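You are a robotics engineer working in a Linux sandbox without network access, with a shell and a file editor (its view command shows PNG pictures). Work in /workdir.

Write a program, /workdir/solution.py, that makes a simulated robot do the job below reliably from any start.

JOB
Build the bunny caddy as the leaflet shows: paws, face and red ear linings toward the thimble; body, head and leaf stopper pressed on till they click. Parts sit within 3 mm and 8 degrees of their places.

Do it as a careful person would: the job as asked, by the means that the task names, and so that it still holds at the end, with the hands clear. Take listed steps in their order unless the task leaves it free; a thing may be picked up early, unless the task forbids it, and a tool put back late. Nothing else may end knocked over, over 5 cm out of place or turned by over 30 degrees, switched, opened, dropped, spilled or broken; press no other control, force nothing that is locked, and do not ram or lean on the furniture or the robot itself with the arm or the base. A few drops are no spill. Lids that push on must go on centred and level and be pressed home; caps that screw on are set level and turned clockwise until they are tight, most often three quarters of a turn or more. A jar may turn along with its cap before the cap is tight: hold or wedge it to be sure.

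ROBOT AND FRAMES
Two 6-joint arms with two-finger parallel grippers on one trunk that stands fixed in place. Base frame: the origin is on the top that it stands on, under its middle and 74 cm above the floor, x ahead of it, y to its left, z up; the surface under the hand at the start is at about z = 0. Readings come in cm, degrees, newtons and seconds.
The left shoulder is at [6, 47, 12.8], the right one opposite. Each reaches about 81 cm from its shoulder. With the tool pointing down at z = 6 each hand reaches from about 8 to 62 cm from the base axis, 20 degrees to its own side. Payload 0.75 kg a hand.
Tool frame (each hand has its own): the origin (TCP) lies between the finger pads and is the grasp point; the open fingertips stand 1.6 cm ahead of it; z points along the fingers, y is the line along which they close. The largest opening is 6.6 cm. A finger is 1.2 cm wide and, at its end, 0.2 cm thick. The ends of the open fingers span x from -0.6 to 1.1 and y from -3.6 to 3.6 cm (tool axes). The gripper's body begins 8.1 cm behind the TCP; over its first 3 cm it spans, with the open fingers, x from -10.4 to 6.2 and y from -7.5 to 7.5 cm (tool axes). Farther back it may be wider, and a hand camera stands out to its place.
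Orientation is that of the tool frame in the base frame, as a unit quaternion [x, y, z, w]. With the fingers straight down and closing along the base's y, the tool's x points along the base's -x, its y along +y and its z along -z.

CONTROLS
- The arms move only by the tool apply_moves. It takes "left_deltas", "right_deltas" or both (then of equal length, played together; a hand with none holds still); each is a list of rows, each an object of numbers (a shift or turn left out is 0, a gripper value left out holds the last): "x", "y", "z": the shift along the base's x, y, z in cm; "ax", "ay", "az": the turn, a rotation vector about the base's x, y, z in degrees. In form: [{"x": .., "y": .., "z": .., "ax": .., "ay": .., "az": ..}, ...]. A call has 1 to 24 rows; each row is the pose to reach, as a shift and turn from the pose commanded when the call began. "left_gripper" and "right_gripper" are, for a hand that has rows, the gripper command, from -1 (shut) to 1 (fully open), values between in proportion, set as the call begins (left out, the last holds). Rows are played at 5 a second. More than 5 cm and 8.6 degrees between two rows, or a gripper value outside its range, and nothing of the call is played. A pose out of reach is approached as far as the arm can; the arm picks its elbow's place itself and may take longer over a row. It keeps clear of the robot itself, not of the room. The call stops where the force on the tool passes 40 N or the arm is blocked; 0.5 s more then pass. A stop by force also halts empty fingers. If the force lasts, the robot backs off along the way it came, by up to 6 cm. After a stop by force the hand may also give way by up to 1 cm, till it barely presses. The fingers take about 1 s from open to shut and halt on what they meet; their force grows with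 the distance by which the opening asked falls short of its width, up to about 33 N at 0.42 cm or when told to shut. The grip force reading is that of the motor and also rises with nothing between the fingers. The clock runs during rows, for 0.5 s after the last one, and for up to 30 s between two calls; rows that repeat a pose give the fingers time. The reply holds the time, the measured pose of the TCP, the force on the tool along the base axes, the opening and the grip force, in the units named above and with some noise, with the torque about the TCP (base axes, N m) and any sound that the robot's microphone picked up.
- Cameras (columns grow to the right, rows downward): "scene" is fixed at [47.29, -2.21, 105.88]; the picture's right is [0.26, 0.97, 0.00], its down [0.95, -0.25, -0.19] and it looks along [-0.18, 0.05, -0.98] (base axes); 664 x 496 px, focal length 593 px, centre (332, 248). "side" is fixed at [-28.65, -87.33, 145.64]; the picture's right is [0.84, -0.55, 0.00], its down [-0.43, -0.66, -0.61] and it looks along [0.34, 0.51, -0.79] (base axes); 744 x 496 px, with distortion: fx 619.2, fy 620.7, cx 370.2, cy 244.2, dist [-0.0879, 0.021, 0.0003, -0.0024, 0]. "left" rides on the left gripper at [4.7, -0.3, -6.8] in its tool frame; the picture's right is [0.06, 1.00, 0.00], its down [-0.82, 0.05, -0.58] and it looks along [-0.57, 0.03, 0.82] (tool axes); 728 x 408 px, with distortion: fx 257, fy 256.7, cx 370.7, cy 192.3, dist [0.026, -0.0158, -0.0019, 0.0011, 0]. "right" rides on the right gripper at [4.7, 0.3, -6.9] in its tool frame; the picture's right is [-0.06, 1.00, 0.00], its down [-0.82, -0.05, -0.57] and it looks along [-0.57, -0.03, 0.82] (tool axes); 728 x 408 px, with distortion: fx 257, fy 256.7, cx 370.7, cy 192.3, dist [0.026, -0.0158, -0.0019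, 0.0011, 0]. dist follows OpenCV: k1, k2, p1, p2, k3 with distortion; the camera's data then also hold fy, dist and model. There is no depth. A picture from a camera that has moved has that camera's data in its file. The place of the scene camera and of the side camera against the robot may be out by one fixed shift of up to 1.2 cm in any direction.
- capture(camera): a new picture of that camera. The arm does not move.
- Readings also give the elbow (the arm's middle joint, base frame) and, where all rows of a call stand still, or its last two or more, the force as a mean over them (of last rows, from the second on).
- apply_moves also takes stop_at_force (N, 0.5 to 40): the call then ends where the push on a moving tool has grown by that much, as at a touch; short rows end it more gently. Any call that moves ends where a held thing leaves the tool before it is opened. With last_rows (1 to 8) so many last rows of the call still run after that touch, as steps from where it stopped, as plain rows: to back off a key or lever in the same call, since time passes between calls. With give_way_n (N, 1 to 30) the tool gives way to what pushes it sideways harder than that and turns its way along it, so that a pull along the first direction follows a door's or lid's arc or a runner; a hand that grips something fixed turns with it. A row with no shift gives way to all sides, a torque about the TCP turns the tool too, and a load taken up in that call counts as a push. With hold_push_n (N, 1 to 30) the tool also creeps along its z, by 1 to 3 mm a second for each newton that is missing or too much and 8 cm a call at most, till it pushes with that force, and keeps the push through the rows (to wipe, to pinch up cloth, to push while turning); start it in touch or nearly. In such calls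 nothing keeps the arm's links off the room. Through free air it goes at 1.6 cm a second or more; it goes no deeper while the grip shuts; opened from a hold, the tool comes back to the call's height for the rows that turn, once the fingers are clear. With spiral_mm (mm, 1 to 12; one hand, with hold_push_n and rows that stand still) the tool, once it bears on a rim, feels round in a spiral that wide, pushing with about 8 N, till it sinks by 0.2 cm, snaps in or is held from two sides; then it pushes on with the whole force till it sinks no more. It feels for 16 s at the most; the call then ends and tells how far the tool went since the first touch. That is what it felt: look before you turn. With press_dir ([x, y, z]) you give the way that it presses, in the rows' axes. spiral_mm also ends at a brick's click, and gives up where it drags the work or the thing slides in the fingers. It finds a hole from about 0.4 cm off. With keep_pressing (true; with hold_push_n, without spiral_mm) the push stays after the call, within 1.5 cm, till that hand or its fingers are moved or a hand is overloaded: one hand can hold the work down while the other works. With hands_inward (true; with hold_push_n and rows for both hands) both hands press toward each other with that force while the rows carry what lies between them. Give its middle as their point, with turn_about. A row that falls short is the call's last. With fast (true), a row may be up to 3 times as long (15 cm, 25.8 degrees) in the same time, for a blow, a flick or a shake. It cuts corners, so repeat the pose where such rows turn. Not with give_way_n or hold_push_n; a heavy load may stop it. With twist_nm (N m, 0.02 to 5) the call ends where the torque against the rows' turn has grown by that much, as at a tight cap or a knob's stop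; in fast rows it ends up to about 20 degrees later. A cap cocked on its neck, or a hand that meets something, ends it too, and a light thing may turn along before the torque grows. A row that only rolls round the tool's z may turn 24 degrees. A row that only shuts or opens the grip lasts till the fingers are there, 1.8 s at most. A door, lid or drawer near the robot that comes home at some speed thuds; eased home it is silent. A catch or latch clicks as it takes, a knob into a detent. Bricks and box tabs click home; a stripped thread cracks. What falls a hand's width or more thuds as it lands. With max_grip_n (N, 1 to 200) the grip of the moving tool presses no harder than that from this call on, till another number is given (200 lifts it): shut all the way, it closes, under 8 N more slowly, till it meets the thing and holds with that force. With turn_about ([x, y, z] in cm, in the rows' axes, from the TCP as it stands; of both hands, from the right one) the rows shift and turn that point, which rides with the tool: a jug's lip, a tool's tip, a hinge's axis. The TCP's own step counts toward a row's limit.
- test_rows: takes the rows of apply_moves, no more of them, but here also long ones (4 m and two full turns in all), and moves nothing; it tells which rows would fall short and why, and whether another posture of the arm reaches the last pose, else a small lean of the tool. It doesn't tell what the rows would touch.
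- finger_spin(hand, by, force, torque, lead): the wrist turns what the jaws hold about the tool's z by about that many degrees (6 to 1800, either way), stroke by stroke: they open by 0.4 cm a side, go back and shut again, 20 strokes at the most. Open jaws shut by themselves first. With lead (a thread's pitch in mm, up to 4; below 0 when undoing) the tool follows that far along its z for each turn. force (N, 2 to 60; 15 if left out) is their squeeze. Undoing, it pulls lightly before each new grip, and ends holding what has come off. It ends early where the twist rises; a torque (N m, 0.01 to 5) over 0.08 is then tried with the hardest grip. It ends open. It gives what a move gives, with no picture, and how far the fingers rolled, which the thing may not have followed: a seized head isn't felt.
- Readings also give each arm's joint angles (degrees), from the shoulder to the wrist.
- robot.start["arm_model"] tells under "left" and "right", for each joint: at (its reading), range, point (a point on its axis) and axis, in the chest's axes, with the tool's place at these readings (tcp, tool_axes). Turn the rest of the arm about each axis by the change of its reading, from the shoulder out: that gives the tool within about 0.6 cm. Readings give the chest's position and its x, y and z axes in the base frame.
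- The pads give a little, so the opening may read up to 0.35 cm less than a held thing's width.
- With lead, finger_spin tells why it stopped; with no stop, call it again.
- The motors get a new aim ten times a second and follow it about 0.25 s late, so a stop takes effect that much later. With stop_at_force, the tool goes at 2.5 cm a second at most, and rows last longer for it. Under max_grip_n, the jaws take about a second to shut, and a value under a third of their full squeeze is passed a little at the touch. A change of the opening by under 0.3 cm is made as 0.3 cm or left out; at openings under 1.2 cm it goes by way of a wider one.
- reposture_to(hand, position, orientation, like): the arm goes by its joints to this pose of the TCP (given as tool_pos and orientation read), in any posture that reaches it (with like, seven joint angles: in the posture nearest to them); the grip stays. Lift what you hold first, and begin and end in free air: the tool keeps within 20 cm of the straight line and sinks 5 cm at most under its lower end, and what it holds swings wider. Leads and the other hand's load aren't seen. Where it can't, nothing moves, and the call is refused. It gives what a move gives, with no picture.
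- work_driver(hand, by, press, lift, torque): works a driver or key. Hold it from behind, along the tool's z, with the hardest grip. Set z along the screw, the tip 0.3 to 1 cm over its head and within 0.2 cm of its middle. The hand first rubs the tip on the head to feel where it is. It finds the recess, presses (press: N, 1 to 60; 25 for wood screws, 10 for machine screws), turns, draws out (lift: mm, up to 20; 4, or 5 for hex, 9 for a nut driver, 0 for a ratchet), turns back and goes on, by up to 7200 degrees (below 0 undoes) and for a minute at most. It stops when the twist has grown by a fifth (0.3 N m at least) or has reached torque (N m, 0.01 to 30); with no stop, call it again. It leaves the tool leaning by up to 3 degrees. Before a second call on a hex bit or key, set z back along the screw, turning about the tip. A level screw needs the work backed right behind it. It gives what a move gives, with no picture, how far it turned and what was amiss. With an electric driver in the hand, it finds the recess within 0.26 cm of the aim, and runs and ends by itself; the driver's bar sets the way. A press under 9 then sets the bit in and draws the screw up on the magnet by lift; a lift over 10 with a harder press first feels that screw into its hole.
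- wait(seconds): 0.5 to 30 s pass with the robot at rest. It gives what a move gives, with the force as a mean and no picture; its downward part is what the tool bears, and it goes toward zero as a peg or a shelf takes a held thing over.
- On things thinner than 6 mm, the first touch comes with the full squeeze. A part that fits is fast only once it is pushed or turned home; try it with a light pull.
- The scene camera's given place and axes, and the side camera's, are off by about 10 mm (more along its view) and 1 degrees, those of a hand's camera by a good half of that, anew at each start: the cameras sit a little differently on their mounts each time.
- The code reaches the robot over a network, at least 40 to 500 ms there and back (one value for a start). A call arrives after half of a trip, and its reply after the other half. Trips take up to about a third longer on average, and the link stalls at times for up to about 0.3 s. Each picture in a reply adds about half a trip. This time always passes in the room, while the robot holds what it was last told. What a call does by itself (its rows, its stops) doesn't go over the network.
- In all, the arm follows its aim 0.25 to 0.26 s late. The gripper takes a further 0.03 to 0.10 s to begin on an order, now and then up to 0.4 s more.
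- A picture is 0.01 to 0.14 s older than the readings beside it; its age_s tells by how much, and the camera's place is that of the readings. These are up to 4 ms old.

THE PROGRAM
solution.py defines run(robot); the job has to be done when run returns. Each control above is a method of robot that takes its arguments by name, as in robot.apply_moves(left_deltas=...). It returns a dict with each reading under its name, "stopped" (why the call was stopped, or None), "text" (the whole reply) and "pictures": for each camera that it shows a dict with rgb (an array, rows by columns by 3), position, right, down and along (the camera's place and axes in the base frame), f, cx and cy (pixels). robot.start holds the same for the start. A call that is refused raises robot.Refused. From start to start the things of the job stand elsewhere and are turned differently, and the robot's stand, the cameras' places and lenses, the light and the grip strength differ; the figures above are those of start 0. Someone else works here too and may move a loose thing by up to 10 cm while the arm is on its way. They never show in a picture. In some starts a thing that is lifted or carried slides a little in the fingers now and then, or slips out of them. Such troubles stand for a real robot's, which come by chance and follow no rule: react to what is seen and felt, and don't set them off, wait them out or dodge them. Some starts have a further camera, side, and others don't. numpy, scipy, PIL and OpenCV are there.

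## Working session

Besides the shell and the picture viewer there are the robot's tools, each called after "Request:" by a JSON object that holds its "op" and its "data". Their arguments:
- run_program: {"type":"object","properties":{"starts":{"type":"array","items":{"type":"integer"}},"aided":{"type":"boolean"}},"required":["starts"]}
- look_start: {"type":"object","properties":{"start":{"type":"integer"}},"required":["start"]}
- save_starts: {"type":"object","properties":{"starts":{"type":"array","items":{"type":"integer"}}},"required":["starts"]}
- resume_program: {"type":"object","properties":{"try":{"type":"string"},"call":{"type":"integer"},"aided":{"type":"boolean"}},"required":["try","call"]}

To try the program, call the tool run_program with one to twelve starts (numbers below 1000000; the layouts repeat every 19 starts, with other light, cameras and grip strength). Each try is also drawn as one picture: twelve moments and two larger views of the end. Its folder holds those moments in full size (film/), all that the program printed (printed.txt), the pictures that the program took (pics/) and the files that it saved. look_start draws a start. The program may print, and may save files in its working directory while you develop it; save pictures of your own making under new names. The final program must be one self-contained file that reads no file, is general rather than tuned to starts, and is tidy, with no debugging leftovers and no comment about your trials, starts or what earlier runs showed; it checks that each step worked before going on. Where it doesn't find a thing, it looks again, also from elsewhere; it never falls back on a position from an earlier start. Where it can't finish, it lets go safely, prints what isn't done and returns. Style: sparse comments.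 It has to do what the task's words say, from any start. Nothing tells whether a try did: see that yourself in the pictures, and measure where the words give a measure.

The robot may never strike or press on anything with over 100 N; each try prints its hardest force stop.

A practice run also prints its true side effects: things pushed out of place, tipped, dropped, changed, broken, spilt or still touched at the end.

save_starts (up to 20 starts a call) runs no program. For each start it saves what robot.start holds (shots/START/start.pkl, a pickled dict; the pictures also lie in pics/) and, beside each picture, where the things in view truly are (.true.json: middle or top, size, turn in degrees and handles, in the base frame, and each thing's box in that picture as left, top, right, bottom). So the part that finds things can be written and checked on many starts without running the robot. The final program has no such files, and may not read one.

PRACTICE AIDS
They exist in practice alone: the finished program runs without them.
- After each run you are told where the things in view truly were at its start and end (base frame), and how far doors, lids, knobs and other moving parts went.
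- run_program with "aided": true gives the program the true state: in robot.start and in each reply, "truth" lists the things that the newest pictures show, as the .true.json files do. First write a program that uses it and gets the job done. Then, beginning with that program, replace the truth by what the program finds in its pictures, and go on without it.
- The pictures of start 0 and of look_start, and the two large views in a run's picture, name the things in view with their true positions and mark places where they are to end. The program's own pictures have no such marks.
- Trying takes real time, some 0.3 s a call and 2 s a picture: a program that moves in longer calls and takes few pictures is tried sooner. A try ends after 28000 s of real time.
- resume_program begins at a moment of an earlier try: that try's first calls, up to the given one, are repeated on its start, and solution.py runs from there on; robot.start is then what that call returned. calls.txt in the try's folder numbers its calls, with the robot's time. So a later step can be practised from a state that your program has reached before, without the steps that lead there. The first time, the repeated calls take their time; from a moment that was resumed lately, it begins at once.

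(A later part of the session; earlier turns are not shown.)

```bash
cd /workdir && ls && wc -l *.py && cat geo.py
```

```text
arm.py
build.sh
calib.py
d_survey.py
dev.py
find.py
geo.py
kin.py
m1.pkl
m6.py
m7.pkl
m7.py
mosaic.py
old
parts.py
pics
rig.py
runs
shapes0.py
shots
solution.py
start0
t1.py
t2.py
view
vis0.py
vision.py
   109 arm.py
   118 calib.py
    34 d_survey.py
    67 dev.py
   196 find.py
   355 geo.py
    54 kin.py
    47 m6.py
    80 m7.py
     7 mosaic.py
    98 parts.py
   190 rig.py
    42 shapes0.py
  1142 solution.py
    12 t1.py
    26 t2.py
    96 vis0.py
   228 vision.py
  2901 total
from functools import cached_property

import cv2
import numpy as np
from scipy.ndimage import gaussian_filter, maximum_filter
from scipy.spatial import ConvexHull
from scipy.spatial.transform import Rotation

X_AXIS, Y_AXIS, UP = np.eye(3)


# ---------------------------------------------------------------- poses

def norm(v):
    return np.sqrt(np.einsum('...i,...i', v, v))


def unit(v):
    v = np.asarray(v, float)
    return v / np.maximum(norm(v), 1e-12)[..., None]


def turn(vector):
    return cv2.Rodrigues(np.radians(np.asarray(vector, float)))[0]


def turn_of(R):
    return Rotation.from_matrix(R).as_rotvec(degrees=True)


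def spin(axis, degrees):
    a = np.radians(degrees)
    i, j = (axis + 1) % 3, (axis + 2) % 3
    R = np.zeros(np.shape(a) + (3, 3))
    R[..., axis, axis] = 1
    R[..., i, i] = R[..., j, j] = np.cos(a)
    R[..., j, i] = np.sin(a)
    R[..., i, j] = -np.sin(a)
    return R


def rx(a):
    return spin(0, a)


def ry(a):
    return spin(1, a)


def rz(a):
    return spin(2, a)


def leaning(toward, tilt, roll=0):
    """Axes whose z points down, leaned by tilt toward that azimuth and rolled about itself."""
    return rz(toward) @ ry(180 - np.asarray(tilt)) @ rz(roll)


def pose(p=(0, 0, 0), R=np.eye(3)):
    T = np.zeros(np.broadcast_shapes(np.shape(p)[:-1], np.shape(R)[:-2]) + (4, 4))
    T[..., :3, :3], T[..., :3, 3], T[..., 3, 3] = R, p, 1
    return T


def inv(T):
    R = np.swapaxes(T[..., :3, :3], -1, -2)
    return pose(-(R @ T[..., :3, 3:])[..., 0], R)


def at(T, points):
    points = np.asarray(points, float)
    origin = T[..., None, :3, 3] if points.ndim > 1 else T[..., :3, 3]
    return points @ np.swapaxes(T[..., :3, :3], -1, -2) + origin


def nudged(T, step):
    """T shifted by step[:3] (cm) and turned about its origin by step[3:] (degrees)."""
    return pose(T[:3, 3] + step[:3], turn(step[3:]) @ T[:3, :3])


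def shifted(T, d):
    return pose(T[..., :3, 3] + d, T[..., :3, :3])


def offset(A, B):
    """The step that nudges B onto A."""
    return np.r_[A[:3, 3] - B[:3, 3], turn_of(A[:3, :3] @ B[:3, :3].T)]


def angle(a, b):
    return np.degrees(np.arccos(np.clip((unit(a) * unit(b)).sum(-1), -1, 1)))


def swing(a, b):
    """The shortest turn that takes direction a to direction b."""
    axis = np.cross(a, b)
    if norm(axis) < 1e-9:
        axis = np.cross(a, [0.3, 0.5, 0.8])
    return turn(unit(axis) * angle(a, b))


def azimuth(v):
    return np.degrees(np.arctan2(v[..., 1], v[..., 0]))


def wrap(a):
    return (a + 180) % 360 - 180


def grid(*axes):
    return np.stack(np.meshgrid(*axes, indexing='ij'), -1).reshape(-1, len(axes)).astype(float)


# ---------------------------------------------------------------- shapes
# Each piece gives its edge lines as seen from an eye, casts rays, and tells its distance from points.

(NONE, DARK, TABLE, MINT, WOOD, CREAM, BLUE, WHITE, PINK, ROSE, RED, PURPLE, GOLD, ORANGE, GREEN, BROWN,
 FELT) = range(17)


def spaced(length, gap):
    n = max(1, int(round(length / gap)))
    return (np.arange(n) + 0.5) / n


class Lathe:
    """A solid of revolution; rows are (radius, height, paint up to the next row)."""

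    def __init__(self, rows, centre=(0, 0), gap=0.18):
        self.r, self.z = np.array([row[:2] for row in rows], float).T
        self.paint = np.array([row[2] for row in rows[:-1]])
        self.centre = np.array([*centre, 0.0])
        self.box = self.centre + [[s * self.r.max(), s * self.r.max(), z]
                                  for s, z in ((-1, self.z.min()), (1, self.z.max()))]
        self.dr, self.dz = np.diff(self.r), np.diff(self.z)
        self.solid = self.dz.max() > 0
        bend = np.abs(wrap(np.diff(np.degrees(np.arctan2(self.dz, self.dr)))))
        sharp = np.r_[True, (bend > 50) | (np.diff(self.paint) != 0), True]
        rings = [(i, a) for i in np.flatnonzero(self.r > 0)
                 for a in 2 * np.pi * spaced(max(2 * np.pi * round(self.r[i], 1), 14 * gap), gap)]
        i, a = np.array(rings).T
        i = i.astype(int)
        self.ring = np.c_[self.r[i] * np.cos(a), self.r[i] * np.sin(a), self.z[i]]
        self.ring_way, self.sharp = np.c_[-np.sin(a), np.cos(a), 0 * a], sharp[i]
        self.beside = [np.c_[self.dz[j] * np.cos(a), self.dz[j] * np.sin(a), -self.dr[j]]
                       for j in (np.maximum(i - 1, 0), np.minimum(i, len(self.dz) - 1))]
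        walls = [(i, s) for i in np.flatnonzero(self.dz > 1e-6)
                 for s in spaced(round(np.hypot(self.dr[i], self.dz[i]), 1), gap)]
        i, s = np.array(walls).reshape(-1, 2).T
        i = i.astype(int)
        self.wall = self.r[i] + s * self.dr[i], self.z[i] + s * self.dz[i], self.dr[i] / self.dz[i]

    def lines(self, eye):
        e = eye - self.centre
        r, z, slope = self.wall
        c = (r + slope * (e[2] - z)) / max(np.hypot(e[0], e[1]), 1e-6)
        half = np.arccos(np.where(np.abs(c) < 1, c, np.nan))
        below, above = (((e - self.ring) * normal).sum(1) > 0 for normal in self.beside)
        points, ways = [np.where((self.sharp | (below != above))[:, None], self.ring, np.nan)], [self.ring_way]
        for a in (np.arctan2(e[1], e[0]) + half, np.arctan2(e[1], e[0]) - half):
            points.append(np.c_[r * np.cos(a), r * np.sin(a), z])
            ways.append(np.c_[slope * np.cos(a), slope * np.sin(a), 1 + 0 * a])
        return np.vstack(points) + self.centre, np.vstack(ways)

    def cast(self, eye, D):
        e = eye - self.centre
        flat = np.abs(self.dz) < 1e-6
        k = self.dr / np.where(flat, 1, self.dz)
        r0 = self.r[:-1] + k * (e[2] - self.z[:-1])
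        dz = D[:, 2:]
        a = (D[:, :2] ** 2).sum(1, keepdims=True) - (k * dz) ** 2
        b = (D[:, :2] @ e[:2])[:, None] - r0 * k * dz
        root = np.sqrt(b * b - a * (e[0] ** 2 + e[1] ** 2 - r0 ** 2))
        t = np.where(flat, (self.z[:-1] - e[2]) / dz, (-b - np.sign(self.dz) * root) / a)
        x, y = e[0] + t * D[:, :1], e[1] + t * D[:, 1:2]
        s = np.where(flat, (np.sqrt(x * x + y * y) - self.r[:-1]) / self.dr,
                     (e[2] + t * dz - self.z[:-1]) / self.dz)
        t = np.where((s >= 0) & (s <= 1) & (t > 0), t, np.inf)
        i, n = t.argmin(1), np.arange(len(D))
        out = unit(np.c_[x[n, i], y[n, i]])
        return t[n, i], self.paint[i], unit(np.c_[out * self.dz[i, None], -self.dr[i]])

    def distance(self, P):
        if not self.solid:
            return np.full(len(P), np.inf)
        i = np.flatnonzero(self.dz > 1e-6)
        r, z = norm(P[:, :2] - self.centre[:2])[:, None], P[:, 2:]
        s = np.clip(((r - self.r[i]) * self.dr[i] + (z - self.z[i]) * self.dz[i])
                    / (self.dr[i] ** 2 + self.dz[i] ** 2), 0, 1)
        aside, above = r - self.r[i] - s * self.dr[i], z - self.z[i] - s * self.dz[i]
        inside = (aside < 0) & (z >= self.z[i]) & (z <= self.z[i + 1])
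        return np.where(inside, aside, np.sqrt(np.maximum(aside, 0) ** 2 + above ** 2)).min(1)


class Ball:
    """An ellipsoid, cut flat under floor; slots are dark rectangles (x, half length, half width) on its top."""

    def __init__(self, centre, radii, paint, slots=(), floor=None, gap=0.2):
        self.centre, self.radii = np.array(centre, float), np.ones(3) * radii
        self.paint, self.slots, self.floor = paint, slots, floor
        self.box = self.centre + [-self.radii, self.radii]
        self.around = 2 * np.pi * spaced(max(2 * np.pi * round(self.radii[0], 1), 12 * gap), gap)
        self.marks, self.mark_ways = np.zeros((2, 0, 3))
        for x, hx, hy in slots:
            for side in (-1, 1):
                long = np.c_[x + hx * np.linspace(-0.8, 0.8, 9), np.full(9, side * hy)]
                short = np.c_[np.full(5, x + side * hx), hy * np.linspace(-0.65, 0.65, 5)]
                for q, way in ((long, X_AXIS), (short, Y_AXIS)):
                    P = np.c_[q, self.radii[2] * np.sqrt(1 - ((q / self.radii[:2]) ** 2).sum(1))]
                    n = P / self.radii ** 2
                    self.marks = np.vstack([self.marks, P])
                    self.mark_ways = np.vstack([self.mark_ways, way - UP * (n @ way / n[:, 2])[:, None]])

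    def lines(self, eye):
        e = (eye - self.centre) / self.radii
        d = norm(e)
        u = unit([e[1] * 0.79 - e[2] * 0.53, e[2] * 0.31 - e[0] * 0.79, e[0] * 0.53 - e[1] * 0.31])
        v = (e[[1, 2, 0]] * u[[2, 0, 1]] - e[[2, 0, 1]] * u[[1, 2, 0]]) / d
        c, s = np.cos(self.around)[:, None], np.sin(self.around)[:, None]
        outline = (e / d ** 2 + np.sqrt(1 - 1 / d ** 2) * (c * u + s * v)) * self.radii
        return (np.vstack([outline, self.marks]) + self.centre,
                np.vstack([(c * v - s * u) * self.radii, self.mark_ways]))

    def cast(self, eye, D):
        e, d = (eye - self.centre) / self.radii, D / self.radii
        a, b = (d * d).sum(1), d @ e
        t = (-b - np.sqrt(b * b - a * (e @ e - 1))) / a
        P = eye - self.centre + t[:, None] * D
        paint = np.full(len(D), self.paint)
        for x, hx, hy in self.slots:
            paint[(np.abs(P[:, 0] - x) < hx) & (np.abs(P[:, 1]) < hy) & (P[:, 2] > 0)] = DARK
        if self.floor is not None:
            t[P[:, 2] + self.centre[2] < self.floor] = np.inf
        return np.where(t > 0, t, np.inf), paint, unit(P / self.radii ** 2)

    def distance(self, P):
        return (norm((P - self.centre) / self.radii) - 1) * self.radii.min()


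class Hull:
    """The convex hull of corners; holes are upright bores (x, y, radius)."""

    def __init__(self, corners, paint=NONE, holes=()):
        corners = np.asarray(corners, float)
        planes = np.unique(ConvexHull(corners).equations.round(7), axis=0)
        self.normals, self.reach = planes[:, :3], -planes[:, 3]
        self.box = np.array([corners.min(0), corners.max(0)])
        self.paint, self.holes = paint, holes
        self.points = self.ways = np.zeros((0, 3))

    def lines(self, eye):
        return self.points, self.ways

    def cast(self, eye, D):
        rate = D @ self.normals.T
        t = (self.reach - self.normals @ eye) / rate
        enter = np.where(rate < 0, t, -np.inf)
        face, first = enter.argmax(1), enter.max(1)
        hit = (first < np.where(rate > 0, t, np.inf).min(1)) & (first > 0)
        for x, y, r in self.holes:
            hit &= norm(eye[:2] + first[:, None] * D[:, :2] - [x, y]) > r
        return np.where(hit, first, np.inf), np.full(len(D), self.paint), self.normals[face]

    def distance(self, P):
        return (P @ self.normals.T - self.reach).max(1)


class Slab(Hull):
    """A convex outline in the xy of frame, drawn out from low to high."""

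    def __init__(self, outline, low, high, paint, frame=np.eye(4), holes=(), gap=0.3):
        A = np.array(outline, float)
        super().__init__(at(frame, [(*a, z) for a in A for z in (low, high)]), paint, holes)
        rows = [(*(a + s * e), z, *e, 0) for a, e in zip(A, np.roll(A, -1, 0) - A)
                for z in ((low, high) if high - low > 0.05 else (high,)) for s in spaced(round(norm(e), 1), gap)]
        if high - low > gap:
            rows += [(*a, low + s * (high - low), 0, 0, 1) for a in A for s in spaced(round(high - low, 1), gap)]
        rows = np.array(rows)
        self.points, self.ways = at(frame, rows[:, :3]), rows[:, 3:] @ frame[:3, :3].T


class Shape:
    def __init__(self, *pieces):
        self.pieces = pieces
        self.boxes = np.array([piece.box for piece in pieces])
        self.low, self.high = self.boxes[:, 0].min(0), self.boxes[:, 1].max(0)
        self.middle, self.half = (self.low + self.high) / 2, (self.high - self.low) / 2
        self.radius = norm(self.half)

    def lines(self, eye):
        with np.errstate(all='ignore'):
            points, ways = zip(*(piece.lines(eye) for piece in self.pieces))
        return np.vstack(points), np.vstack(ways)

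    def cast(self, eye, D):
        """Depth, paint and normal along the unit rays D."""
        depth, paint, normal = np.full(len(D), np.inf), np.full(len(D), NONE), np.zeros((len(D), 3))
        middles = self.boxes.mean(1) - eye
        passes = (middles @ D.T) ** 2 > (norm(middles) ** 2 - norm(np.diff(self.boxes, axis=1)[:, 0]) ** 2 / 4)[:, None]
        for piece, near in zip(self.pieces, passes):
            if near.any():
                with np.errstate(all='ignore'):
                    t, p, n = piece.cast(eye, D[near])
                first = t < depth[near]
                i = np.flatnonzero(near)[first]
                depth[i], paint[i], normal[i] = t[first], p[first], n[first]
        return depth, paint, normal

    def distance(self, P):
        return np.min([piece.distance(P) for piece in self.pieces], 0)

    @cached_property
    def cloud(self):
        """Points on its outside."""
        points = np.vstack([self.lines(100 * eye)[0] for eye in grid(*[(-1, 0.1, 1)] * 3)])
        points = points[np.isfinite(points[:, 0])]
        points = points[points[:, 2] > -0.05]
        return points[ConvexHull(points).vertices]


def cast_all(solids, eye, D):
    """Depth, paint and normal of the nearest of the (shape, pose) solids along the unit rays D from eye."""
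    depth, paint, normal = np.full(len(D), np.inf), np.full(len(D), NONE), np.zeros((len(D), 3))
    for shape, T in solids:
        middle = at(T, shape.middle) - eye
        near = np.flatnonzero(np.maximum(D @ middle, 0) ** 2 > middle @ middle - shape.radius ** 2)
        if len(near):
            t, p, n = shape.cast((eye - T[:3, 3]) @ T[:3, :3], D[near] @ T[:3, :3])
            first = t < depth[near]
            i = near[first]
            depth[i], paint[i], normal[i] = t[first], p[first], n[first] @ T[:3, :3].T
    return depth, paint, normal


def gaps(solids, centres, radii, within=2.0):
    """The gap from each sphere to the nearest of the solids, where that is under within."""
    P, r = centres.reshape(-1, 3), np.broadcast_to(radii, centres.shape[:-1]).ravel()
    best = np.full(len(P), float(within))
    for shape, T in solids:
        local = (P - at(T, shape.middle)) @ T[:3, :3]
        near = np.flatnonzero(np.abs(local[:, 0]) - r < shape.half[0] + within)
        near = near[(np.abs(local[near]) - r[near, None] < shape.half + within).all(1)]
        if len(near):
            best[near] = np.minimum(best[near], shape.distance(local[near] + shape.middle) - r[near])
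    return best.reshape(centres.shape[:-1])


def rounded(w, h, r, n=8):
    return [(sx * (w / 2 - r) + r * np.cos(a), sy * (h / 2 - r) + r * np.sin(a))
            for k, (sx, sy) in enumerate(((1, 1), (-1, 1), (-1, -1), (1, -1)))
            for a in np.linspace(k * np.pi / 2, (k + 1) * np.pi / 2, n)]


def oblong(w, h, x=0, y=0):
    return [(x + sx * w / 2, y + sy * h / 2) for sx, sy in ((1, 1), (-1, 1), (-1, -1), (1, -1))]
```

```bash
cd /workdir && cat kin.py parts.py
```

```text
from geo import *


# ---------------------------------------------------------------- kinematics

class Chain:
    """Joints: waist, shoulder, elbow, forearm roll, wrist pitch, tool roll."""

    def __init__(self, model, chest):
        points, at_ = np.array(model['point']), model['at']
        self.side = np.sign(points[1, 1])
        self.signs = np.array([-self.side, 1, 1, -self.side, 1, -self.side])
        self.shoulder = points[1] + np.round(chest, 1)
        self.upper, self.fore = norm(points[3] - points[1]), norm(points[5] - points[3])
        self.hand = norm(model['tcp'] - points[5])
        self.crank = angle(points[3] - points[1], UP) * np.sign(
            (points[3] - points[1]) @ rz(-self.side * at_[0])[:, 0]) - at_[1]

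    def forward(self, q):
        """Tool pose, and a point on and the direction of each joint's axis."""
        q = np.asarray(q, float)
        waist = rz(q[..., 0])
        elbow = self.shoulder + self.upper * (waist @ ry(q[..., 1] + self.crank))[..., 2]
        fore = waist @ ry(q[..., 1] + q[..., 2]) @ rz(q[..., 3])
        wrist = elbow + self.fore * fore[..., 2]
        R = fore @ ry(q[..., 4]) @ rz(q[..., 5])
        shoulder = self.shoulder + 0 * elbow
        points = np.stack([shoulder, shoulder, elbow, wrist, wrist, wrist], -2)
        axes = np.stack([waist[..., 2], waist[..., 1], waist[..., 1], fore[..., 2], fore[..., 1], R[..., 2]], -2)
        return pose(wrist + self.hand * R[..., 2], R), points, axes

    def tool(self, q):
        return self.forward(q)[0]

    def joints(self, T, near=None):
        w = T[..., :3, 3] - self.hand * T[..., :3, 2] - self.shoulder
        a, b = self.upper, self.fore
        bend = np.arccos(np.clip(((w * w).sum(-1) - a * a - b * b) / (2 * a * b), -1, 1))
        lean = np.arctan2(norm(w[..., :2]), w[..., 2]) - np.arctan2(b * np.sin(bend), a + b * np.cos(bend))
        waist = np.degrees(np.arctan2(w[..., 1], w[..., 0]))
        M = np.swapaxes(rz(waist) @ ry(np.degrees(lean + bend)), -1, -2) @ T[..., :3, :3]
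        q = np.stack([waist, np.degrees(lean) - self.crank, np.degrees(bend) + self.crank,
                      np.degrees(np.arctan2(M[..., 1, 2], M[..., 0, 2])),
                      np.degrees(np.arccos(np.clip(M[..., 2, 2], -1, 1))),
                      np.degrees(np.arctan2(M[..., 2, 1], -M[..., 2, 0]))], -1)
        if near is not None:
            q[..., [0, 3, 5]] = near[[0, 3, 5]] + wrap(q - near)[..., [0, 3, 5]]
        return q

    @staticmethod
    def room(q):
        """Degrees to the nearest joint limit or singular posture."""
        low, high = np.array([-150, -75, 24, -165, 12, -171]), np.array([150, 67, 168, 165, 123, 171])
        return np.minimum(q - low, high - q).min(-1)
from geo import *


# ---------------------------------------------------------------- the kit
# Each part has its origin under its middle and faces its -y.

DECK, BOARD_TOP = 2.4, 0.8
BODY_PEG, THIMBLE_PEG, SPOOL_PEG, CARROT_HOLE, RECESS = (0, 1.8), (1.2, -4.2), (7.4, 2.2), (7.2, -3.6), (-7.2, -1.2)
SLOT_X = 1.13
UPRIGHT = pose(R=rx(90))


def peg(centre, radius, top):
    return Lathe([(radius, DECK, WOOD), (radius, top, WOOD), (0, top, WOOD)], centre, gap=0.15)


def pit(centre, radius, top, bottom, paint):
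    return Lathe([(radius, top, paint), (radius, bottom, paint), (0, bottom, paint)], centre, gap=0.15)


def mirrored(half):
    return half + [(-x, z) for x, z in half[::-1]]


def board(length, width, top):
    return Shape(Slab(oblong(24, 22), 0, BOARD_TOP - 0.05, WOOD, gap=0.8),
                 Slab(oblong(23, 21), BOARD_TOP - 0.04, BOARD_TOP, FELT, gap=0.8),
                 Slab(oblong(length, width, 0, 7), BOARD_TOP, top, BROWN, gap=0.4))


BASE = Shape(Slab(rounded(21.6, 13.2, 2.6), 0, DECK, MINT, holes=[(*CARROT_HOLE, 0.83), (*RECESS, 2.26)]),
             peg(BODY_PEG, 0.59, 4.1), peg(THIMBLE_PEG, 0.59, 3.9), peg(SPOOL_PEG, 0.39, 7.3),
             pit(CARROT_HOLE, 0.83, DECK, 0.6, DARK), pit(RECESS, 2.26, DECK, 1.8, MINT))
BODY = Shape(Lathe([(0, 1.9, DARK), (0.65, 1.9, DARK), (0.65, 0, CREAM), (2.29, 0, CREAM), (2.64, 0.6, BLUE),
                    (2.72, 1.8, BLUE), (2.69, 2.6, BLUE), (2.57, 3.4, BLUE), (2.35, 4.3, CREAM), (1.81, 5.58, CREAM),
                    (1.3, 6.2, CREAM), (0.49, 6.2, WOOD), (0.49, 8.3, WOOD), (0, 8.3, WOOD)]),
             Ball((0, 2.9, 1.3), 0.89, WHITE), *(Ball((x, -2.15, 4.2), 0.64, CREAM) for x in (-1.1, 1.1)))
COLLAR = Shape(Lathe([(0.6, 0, PINK), (2.27, 0, PINK), (2.27, 0.9, PINK), (0.6, 0.9, DARK), (0.6, 0, DARK)]))
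HEAD = Shape(Ball((0, 0, 2.2), 2.6, CREAM, [(x, 0.49, 0.33) for x in (-SLOT_X, SLOT_X)], floor=0),
             Lathe([(0, 0, DARK), (0.53, 0, CREAM), (1.39, 0, CREAM)]), Ball((0, -2.55, 2.2), 0.27, PINK),
             *(Ball((x, -2.2, 2.95), 0.22, DARK) for x in (-0.98, 0.98)),
             *(Ball((x, -2.33, 1.75), 0.36, WHITE) for x in (-0.45, 0.45)))
EAR = Shape(Slab(mirrored([(0.45, 1.4), (0.85, 2.3), (1.05, 3.8), (0.95, 5.3), (0.6, 6.6), (0.25, 7.1)]),
                 -0.3, 0.3, CREAM, UPRIGHT, gap=0.15),
            Slab(mirrored([(0.45, 0), (0.45, 1.45)]), -0.3, 0.3, CREAM, UPRIGHT, gap=0.15),
            Slab(mirrored([(0.3, 2.3), (0.65, 3.8), (0.58, 5.3), (0.25, 6.4)]), 0.3, 0.31, RED, UPRIGHT, gap=0.15))
THIMBLE = Shape(Lathe([(0, 2, GOLD), (0.65, 2, GOLD), (0.8, 0, GOLD), (0.98, 0, GOLD), (0.98, 0.22, GOLD),
                       (0.88, 0.32, GOLD), (0.77, 1.92, GOLD), (0.55, 2.13, GOLD), (0, 2.2, GOLD)], gap=0.12))
SPOOL = Shape(Lathe([(0.5, 0, WOOD), (1.7, 0, WOOD), (1.7, 0.32, WOOD), (1.62, 0.32, PURPLE), (1.62, 3.88, WOOD),
                     (1.7, 3.88, WOOD), (1.7, 4.2, WOOD), (0.5, 4.2, DARK), (0.5, 0, DARK)]))
CUSHION = Shape(Lathe([(0, 0, WOOD), (2.2, 0, WOOD), (2.2, 2.08, WOOD), (0, 2.08, WOOD)]),
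                Ball((0, 0, 2.3), (2.17, 2.17, 1.68), ROSE, floor=2.0))
CARROT = Shape(Lathe([(0, 0, ORANGE), (0.6, 0, ORANGE), (0.77, 0.2, ORANGE), (0.78, 1.75, ORANGE),
                      (1.01, 3.2, ORANGE), (1.16, 4.2, ORANGE), (1.245, 5.15, ORANGE), (1.22, 6, ORANGE),
                      (1.05, 6.4, ORANGE), (0.5, 6.4, DARK), (0.5, 3, DARK), (0, 3, DARK)], gap=0.15))
STOPPER = Shape(Lathe([(0, 0, GREEN), (0.49, 0, GREEN), (0.49, 0.9, GREEN), (0.72, 0.9, GREEN), (0.7, 1.8, GREEN),
                       (0.86, 2.94, GREEN), (0.645, 3.43, GREEN), (0, 3.43, GREEN)], gap=0.12))
BUNNY_BOARD, NOTIONS_BOARD = board(13, 3, 2.2), board(14, 4, 2.4)
LEAFLET = Shape(Slab(oblong(42, 30, 0, 15), -0.04, 0, WHITE, pose(R=rx(62)), gap=1.0),
                Hull([(x, y, z) for x in (-20.5, 20.5) for y, z in ((0.5, 0), (14.3, 26), (19.3, 0))]))
POLE = Shape(Lathe([(5, 0, NONE), (5, 14, NONE), (3, 15, NONE), (3, 70, NONE), (0, 70, NONE)], gap=2))
PEDESTAL = Shape(Lathe([(10.5, 0, NONE), (10.5, 1, NONE), (7.5, 1, NONE), (7.5, 16, NONE), (0, 16, NONE)], gap=2))


class Thing:
    """A shape at a pose; while an arm holds it, the pose is in that arm's tool frame."""

    def __init__(self, name, shape, T=None):
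        self.name, self.shape, self.pose, self.holder = name, shape, T, None

    def placed(self, tools):
        return self.pose if self.holder is None else tools[self.holder] @ self.pose


def rests(*tilts, rolls=(0,), step=20):
    """Rotations for these tilts of a part's axis, all the way round."""
    return [rz(a) @ ry(tilt) @ rz(roll) for tilt in tilts for roll in rolls
            for a in (range(0, 360, step) if tilt % 180 else [0])]


class Part(Thing):
    """paint shows most at the height blob; rests are the ways it may lie."""

    def __init__(self, name, shape, paint, blob, rests, faced=False):
        super().__init__(name, shape)
        self.paint, self.blob, self.rests, self.faced = paint, UP * blob, rests, faced


def kit():
    return [Part('body', BODY, BLUE, 2.4, rests(101.5, rolls=(-38, -142), step=15) + rests(0, rolls=range(0, 360, 30)), True),
            Part('collar', COLLAR, PINK, 0.6, rests(0)),
            Part('head', HEAD, CREAM, 2.2, rests(0), True),
            *(Part(side + ' ear', EAR, RED, 4.2, rests(90, rolls=(90, -90), step=15), True) for side in ('right', 'left')),
            Part('thimble', THIMBLE, GOLD, 1.1, rests(0, 96, 180, step=30)),
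            Part('spool', SPOOL, PURPLE, 2.1, rests(0) + rests(90)[:9]),
            Part('pincushion', CUSHION, ROSE, 2.8, rests(0, 90, 135, 180, step=30)),
            Part('carrot', CARROT, ORANGE, 3.6, rests(0, 84, 180, step=15)),
            Part('stopper', STOPPER, GREEN, 2, rests(0, 85, 180))]
```

```bash
cd /workdir && cat vision.py
```

```text
from parts import *


# ---------------------------------------------------------------- pictures

# Log red/green and blue/green of each paint, and their spread in strength and in hue.
PAINTS = {TABLE: (0.09, -0.17, 0.035, 0.03), CREAM: (0.09, -0.175, 0.04, 0.03), MINT: (-0.2, -0.14, 0.04, 0.03),
          WOOD: (0.18, -0.31, 0.065, 0.035), BLUE: (-0.19, 0.17, 0.07, 0.035), WHITE: (0.02, -0.04, 0.05, 0.04),
          PINK: (0.38, 0.055, 0.06, 0.04), ROSE: (0.59, 0.12, 0.09, 0.05), RED: (0.6, 0.1, 0.15, 0.06),
          PURPLE: (0.33, 0.44, 0.12, 0.05), GOLD: (0.28, -1.0, 0.25, 0.09), ORANGE: (0.57, -0.72, 0.15, 0.07),
          GREEN: (-0.46, -0.42, 0.1, 0.05), BROWN: (0.3, -0.2, 0.07, 0.04), FELT: (-0.04, 0.05, 0.04, 0.03)}
CHROMA = np.array([PAINTS.get(paint, (9, 9, 1, 1)) for paint in range(FELT + 1)], 'f4')
HUE = unit(CHROMA[:, :2]).astype('f4')


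def likeness(F, paint):
    """How well the colours F (log brightness and chroma) pass for that paint, from 0 to 1."""
    c, hue = CHROMA[paint], HUE[paint]
    u, v = F[..., 1] - c[..., 0], F[..., 2] - c[..., 1]
    d = ((u * hue[..., 0] + v * hue[..., 1]) / c[..., 2]) ** 2 + ((v * hue[..., 0] - u * hue[..., 1]) / c[..., 3]) ** 2
    return 1 / (1 + (d / 6) ** 2)


def contrast(A, B):
    return np.sqrt((A[..., 0] - B[..., 0]) ** 2 + 6 * ((A[..., 1] - B[..., 1]) ** 2 + (A[..., 2] - B[..., 2]) ** 2))


def agreement(A, B, inner, outer):
    """How well the colours on the two sides of an edge match the paints expected there."""
    darker = np.clip((A[..., 0] - B[..., 0] - 0.15) / 0.25, 0, 1)
    unlike = 1 - np.where(np.isin(inner, (CREAM, WOOD, WHITE)), 0, 0.7) * likeness(B, inner)
    other = np.where(outer == DARK, darker, np.where(outer == NONE, unlike, 0.25 + 0.75 * likeness(B, outer)))
    return likeness(A, inner) * other


class View:
    """A hand camera's picture, with the camera's pose and the robot's own bulk at that moment."""

    def __init__(self, picture, T, gains=1, tools=None, robot=()):
        self.pose = self.reckoned = T
        self.tools = tools
        self.f = np.array([picture['f'], picture.get('fy', picture['f'])])
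        self.centre = np.array([picture['cx'], picture['cy']]) - 0.5
        self.dist = np.array(picture.get('dist', np.zeros(5)), float)
        self.size = np.array(picture['rgb'].shape[1::-1])
        r, g, b = cv2.split(cv2.GaussianBlur(picture['rgb'] * np.float32(gains), (0, 0), 0.7) + np.float32(8))
        self.image = cv2.merge([np.log((r + g + b) / 3), np.log(r / g), np.log(b / g)])
        cells = self.size // 4
        depth = cast_all(robot, self.eye, self.rays(grid(*map(np.arange, cells)) * 4 + 1.5))[0]
        self.blocked = cv2.erode(np.minimum(depth, 1e3).reshape(cells).T.astype('f4'), np.ones((3, 3), 'u1'))

    @property
    def eye(self):
        return self.pose[:3, 3]

    def block_dark(self):
        """Takes all large dark patches for the robot."""
        dark = cv2.resize(self.image[..., 0], self.blocked.shape[::-1], interpolation=cv2.INTER_AREA) < np.log(75)
        dark = cv2.morphologyEx(dark.astype('u1'), cv2.MORPH_OPEN, np.ones((4, 4), 'u1'))
        self.blocked[cv2.dilate(dark, np.ones((5, 5), 'u1')) > 0] = 0

    def pixels(self, X):
        C = (X - self.eye) @ self.pose[:3, :3]
        x, y = (np.clip(C[..., i] / np.maximum(C[..., 2], 1e-3), -1.7, 1.7) for i in (0, 1))
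        r = x * x + y * y
        k1, k2, p1, p2, k3 = self.dist
        g = 1 + r * (k1 + r * (k2 + r * k3))
        return np.stack([x * g + 2 * p1 * x * y + p2 * (r + 2 * x * x),
                         y * g + p1 * (r + 2 * y * y) + 2 * p2 * x * y], -1) * self.f + self.centre

    def rays(self, uv):
        K = np.array([[self.f[0], 0, self.centre[0]], [0, self.f[1], self.centre[1]], [0, 0, 1]])
        flat = cv2.undistortPoints(np.asarray(uv, float).reshape(-1, 1, 2), K, self.dist).reshape(-1, 2)
        return unit(np.c_[flat, np.ones(len(flat))]) @ self.pose[:3, :3].T

    def shows(self, X, uv=None):
        uv = self.pixels(X) if uv is None else uv
        inside = ((uv > 4) & (uv < self.size - 5)).all(-1) & ((X - self.eye) @ self.pose[:3, 2] > 1)
        cell = (np.where(inside[..., None], uv, 0) // 4).astype(int)
        return inside & (self.blocked[cell[..., 1], cell[..., 0]] > norm(X - self.eye))

    def colours(self, uv):
        flat = uv.reshape(-1, 2).astype('f4')
        padded = np.pad(flat, ((0, 1024 - len(flat) % 1024), (0, 0))).reshape(-1, 1024, 2)
        F = cv2.remap(self.image, padded, None, cv2.INTER_LINEAR, borderMode=cv2.BORDER_REPLICATE)
        return F.reshape(-1, 3)[:len(flat)].reshape(*uv.shape[:-1], 3)


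def white_balance(view):
    """Gains that give the commonest colour on the table's plane the table's own."""
    X = grid(np.arange(0, 45, 0.5), np.arange(-45, 45, 0.5), [0])
    F = view.colours(view.pixels(X[view.shows(X)]))
    chroma = F[F[:, 0] > np.log(90), 1:] - CHROMA[TABLE, :2]
    cast = np.zeros(2)
    for width in (0.2, 0.12, 0.06, 0.04):
        near = norm(chroma - cast) < width
        if near.any():
            cast = np.median(chroma[near], 0)
    return np.exp(-1.05 * np.array([cast[0], 0, cast[1]]))


class Edges:
    """The edges of a shape that a view should show: points, pixels, normals and the paints beside them."""

    def __init__(self, view, shape, T, others=(), most=None):
        eye = view.eye
        P, ways = shape.lines(at(inv(T), eye))
        self.index = np.flatnonzero(np.isfinite(P[:, 0]))
        X = at(T, P[self.index])
        shown = view.shows(X)
        self.index, X = self.index[shown], X[shown]
        ways, depth, D = unit(ways[self.index] @ T[:3, :3].T), norm(X - eye), unit(X - eye)
        aside = unit(np.cross(D, ways))
        rays = unit(np.vstack([D - aside * 1.3 / view.f[0], D + aside * 1.3 / view.f[0]]))
        (ta, tb), (pa, pb), (na, nb) = (np.split(a, 2) for a in cast_all([(shape, T), *others], eye, rays))
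        with np.errstate(invalid='ignore'):
            step = np.abs(ta - tb) > 0.8
            keep = (np.abs(np.minimum(ta, tb) - depth) < 0.9) & (np.maximum(ta, tb) > depth - 0.25)
        keep &= (pa != pb) | step | ((na * nb).sum(1) < 0.6)
        swap = (pa <= DARK) | ((pb > DARK) & (tb < ta))
        keep &= np.where(swap, pb, pa) > DARK
        keep = np.flatnonzero(keep)
        if most and len(keep) > most:
            keep = keep[np.linspace(0, len(keep) - 1, most).astype(int)]
        self.index, self.points, self.depth = self.index[keep], X[keep], depth[keep]
        self.inner, self.outer = np.where(swap, pb, pa)[keep], np.where(swap, pa, pb)[keep]
        self.crease = ((pa == pb) & ~step)[keep]
        self.pixels = view.pixels(self.points)
        along = view.pixels(self.points + 0.01 * ways[keep]) - self.pixels
        out = view.pixels(self.points + 0.01 * np.where(swap[:, None], -aside, aside)[keep]) - self.pixels
        normal = unit(along[:, ::-1] * [-1, 1])
        self.normal = normal * np.sign((out * normal).sum(1))[:, None]

    def seek(self, view, reach):
        """How far along its normal each edge is found, and how surely."""
        s = np.arange(-reach - 2.5, reach + 2.6, 0.5)
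        line = self.pixels[:, None] + s[:, None] * self.normal[:, None]
        along = 1.2 * self.normal[:, None, ::-1] * [-1, 1]
        F = (view.colours(line - along) + view.colours(line) + view.colours(line + along)) / 3
        match = agreement(F[:, :-10], F[:, 10:], self.inner[:, None], self.outer[:, None])
        strength = np.clip((contrast(F[:, 3:-7], F[:, 7:-3]) - 0.03) / 0.1, 0, 1)
        linear = np.exp(F[..., :1]) * np.concatenate([np.ones_like(F[..., :1]), F[..., 1:]], -1)
        slope = contrast(linear[:, 3:-5], linear[:, 5:-3])
        before, here, after = slope[:, :-2], slope[:, 1:-1], slope[:, 2:]
        sure = match * strength * ((here >= before) & (here >= after))
        s = s[5:-5]
        i, n = (sure * here ** 0.3 * np.exp(-0.6 * (s / reach) ** 2)).argmax(1), np.arange(len(F))
        a, b, c = before[n, i], here[n, i], after[n, i]
        return s[i] + np.clip(0.25 * (a - c) / np.minimum(a - 2 * b + c, -1e-6), -0.25, 0.25), sure[n, i]


class Fit:
    """Moves things, and with sway the cameras too, till their edges lie on those in the views.

    give maps each thing to how far it may shift (cm) and turn (degrees) along its own axes.
    score tells what share of a thing's edges was found, count how many there were, spread its covariance.
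    """

    def __init__(self, give, views, others=(), reaches=(5, 3, 2), sway=(0.04, 0.12)):
        things = list(give)
        first = {thing: thing.pose for thing in things}
        stiffness = 1 / np.r_[np.concatenate([give[t] for t in things]), np.tile(np.repeat(sway, 3), len(views))] ** 2
        for reach in reaches:
            blocks = [block for k, view in enumerate(views)
                      for block in self.measure(things, len(things) + k, view, others, reach)]
            pull = stiffness * np.concatenate(
                [offset(self.about(t, inv(t.pose) @ first[t]), np.eye(4)) for t in things]
                + [offset(view.reckoned, view.pose) for view in views])
            step = np.zeros(len(pull))
            for k in range(4):
                H, g = np.diag(stiffness), pull.copy()
                for _, columns, J, found, sure, worth in blocks:
                    width = max(0.7, reach / (1.5 + k))
                    w = 2 * sure * worth / (1 + ((found - J @ step[columns]) / width) ** 2) ** 2
                    H[np.ix_(columns, columns)] += J.T @ (J * w[:, None])
                    g[columns] += J.T @ (w * found)
                step = np.linalg.solve(H, g)
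            moves = step.reshape(-1, 6)
            for thing, move in zip(things, moves):
                thing.pose = thing.pose @ self.about(thing, nudged(np.eye(4), move), -1)
            for view, move in zip(views, moves[len(things):]):
                view.pose = nudged(view.pose, move)
        hits, self.count = dict.fromkeys(things, 0.0), dict.fromkeys(things, 0.0)
        for thing, columns, J, found, sure, worth in blocks:
            hits[thing] += (worth * sure * np.exp(-0.5 * (found - J @ step[columns]) ** 2)).sum()
            self.count[thing] += worth.sum()
        self.score = {thing: hits[thing] / (self.count[thing] + 3) for thing in things}
        spread = np.linalg.inv(H)
        self.spread = {thing: spread[6 * k:6 * k + 6, 6 * k:6 * k + 6] for k, thing in enumerate(things)}

    @staticmethod
    def about(thing, T, sign=1):
        middle = pose(sign * thing.shape.middle)
        return inv(middle) @ T @ middle

    @staticmethod
    def measure(things, slot, view, others, reach):
        solids = [(thing.shape, thing.placed(view.tools)) for thing in (*things, *others)]
        for k, thing in enumerate(things):
            shape, T = solids[k]
            edges = Edges(view, shape, T, solids[:k] + solids[k + 1:])
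            if len(edges.points) < 4:
                continue
            X = edges.points
            rate = np.stack([((view.pixels(X + 1e-3 * a) - edges.pixels) * edges.normal).sum(1) * 1e3
                             for a in np.eye(3)], 1)
            J = np.c_[rate @ T[:3, :3], np.radians(np.cross(X - at(T, shape.middle), rate)) @ T[:3, :3],
                      -rate, -np.radians(np.cross(X - view.eye, rate))]
            worth = np.minimum(1, 15 / edges.depth) * np.where(edges.crease, 0.4, 1)
            yield (thing, np.r_[6 * k:6 * k + 6, 6 * slot:6 * slot + 6], J, *edges.seek(view, reach), worth)


def match(shape, poses, shifts, views, others=(), blur=0.25):
    """How well the shape agrees with the views at each pose (rows) moved by each shift (columns)."""
    total, count = np.zeros((len(poses), len(shifts))), np.full((len(poses), 1), 10.0)
    for i, T in enumerate(poses):
        middle = at(T, shape.middle)
        for view in views:
            edges = Edges(view, shape, T, others, most=90)
            if len(edges.points) < 4:
                continue
            uv = edges.pixels + (view.pixels(middle + shifts) - view.pixels(middle))[:, None]
            aside = edges.normal * np.maximum(1.5, blur * view.f[0] / edges.depth)[:, None]
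            A, B = view.colours(uv - aside), view.colours(uv + aside)
            worth = np.where(edges.crease, 0.3, 1)
            total[i] += (agreement(A, B, edges.inner, edges.outer) * np.clip(contrast(A, B) / 0.2, 0, 1)) @ worth
            count[i] += worth.sum()
    return total / count
```

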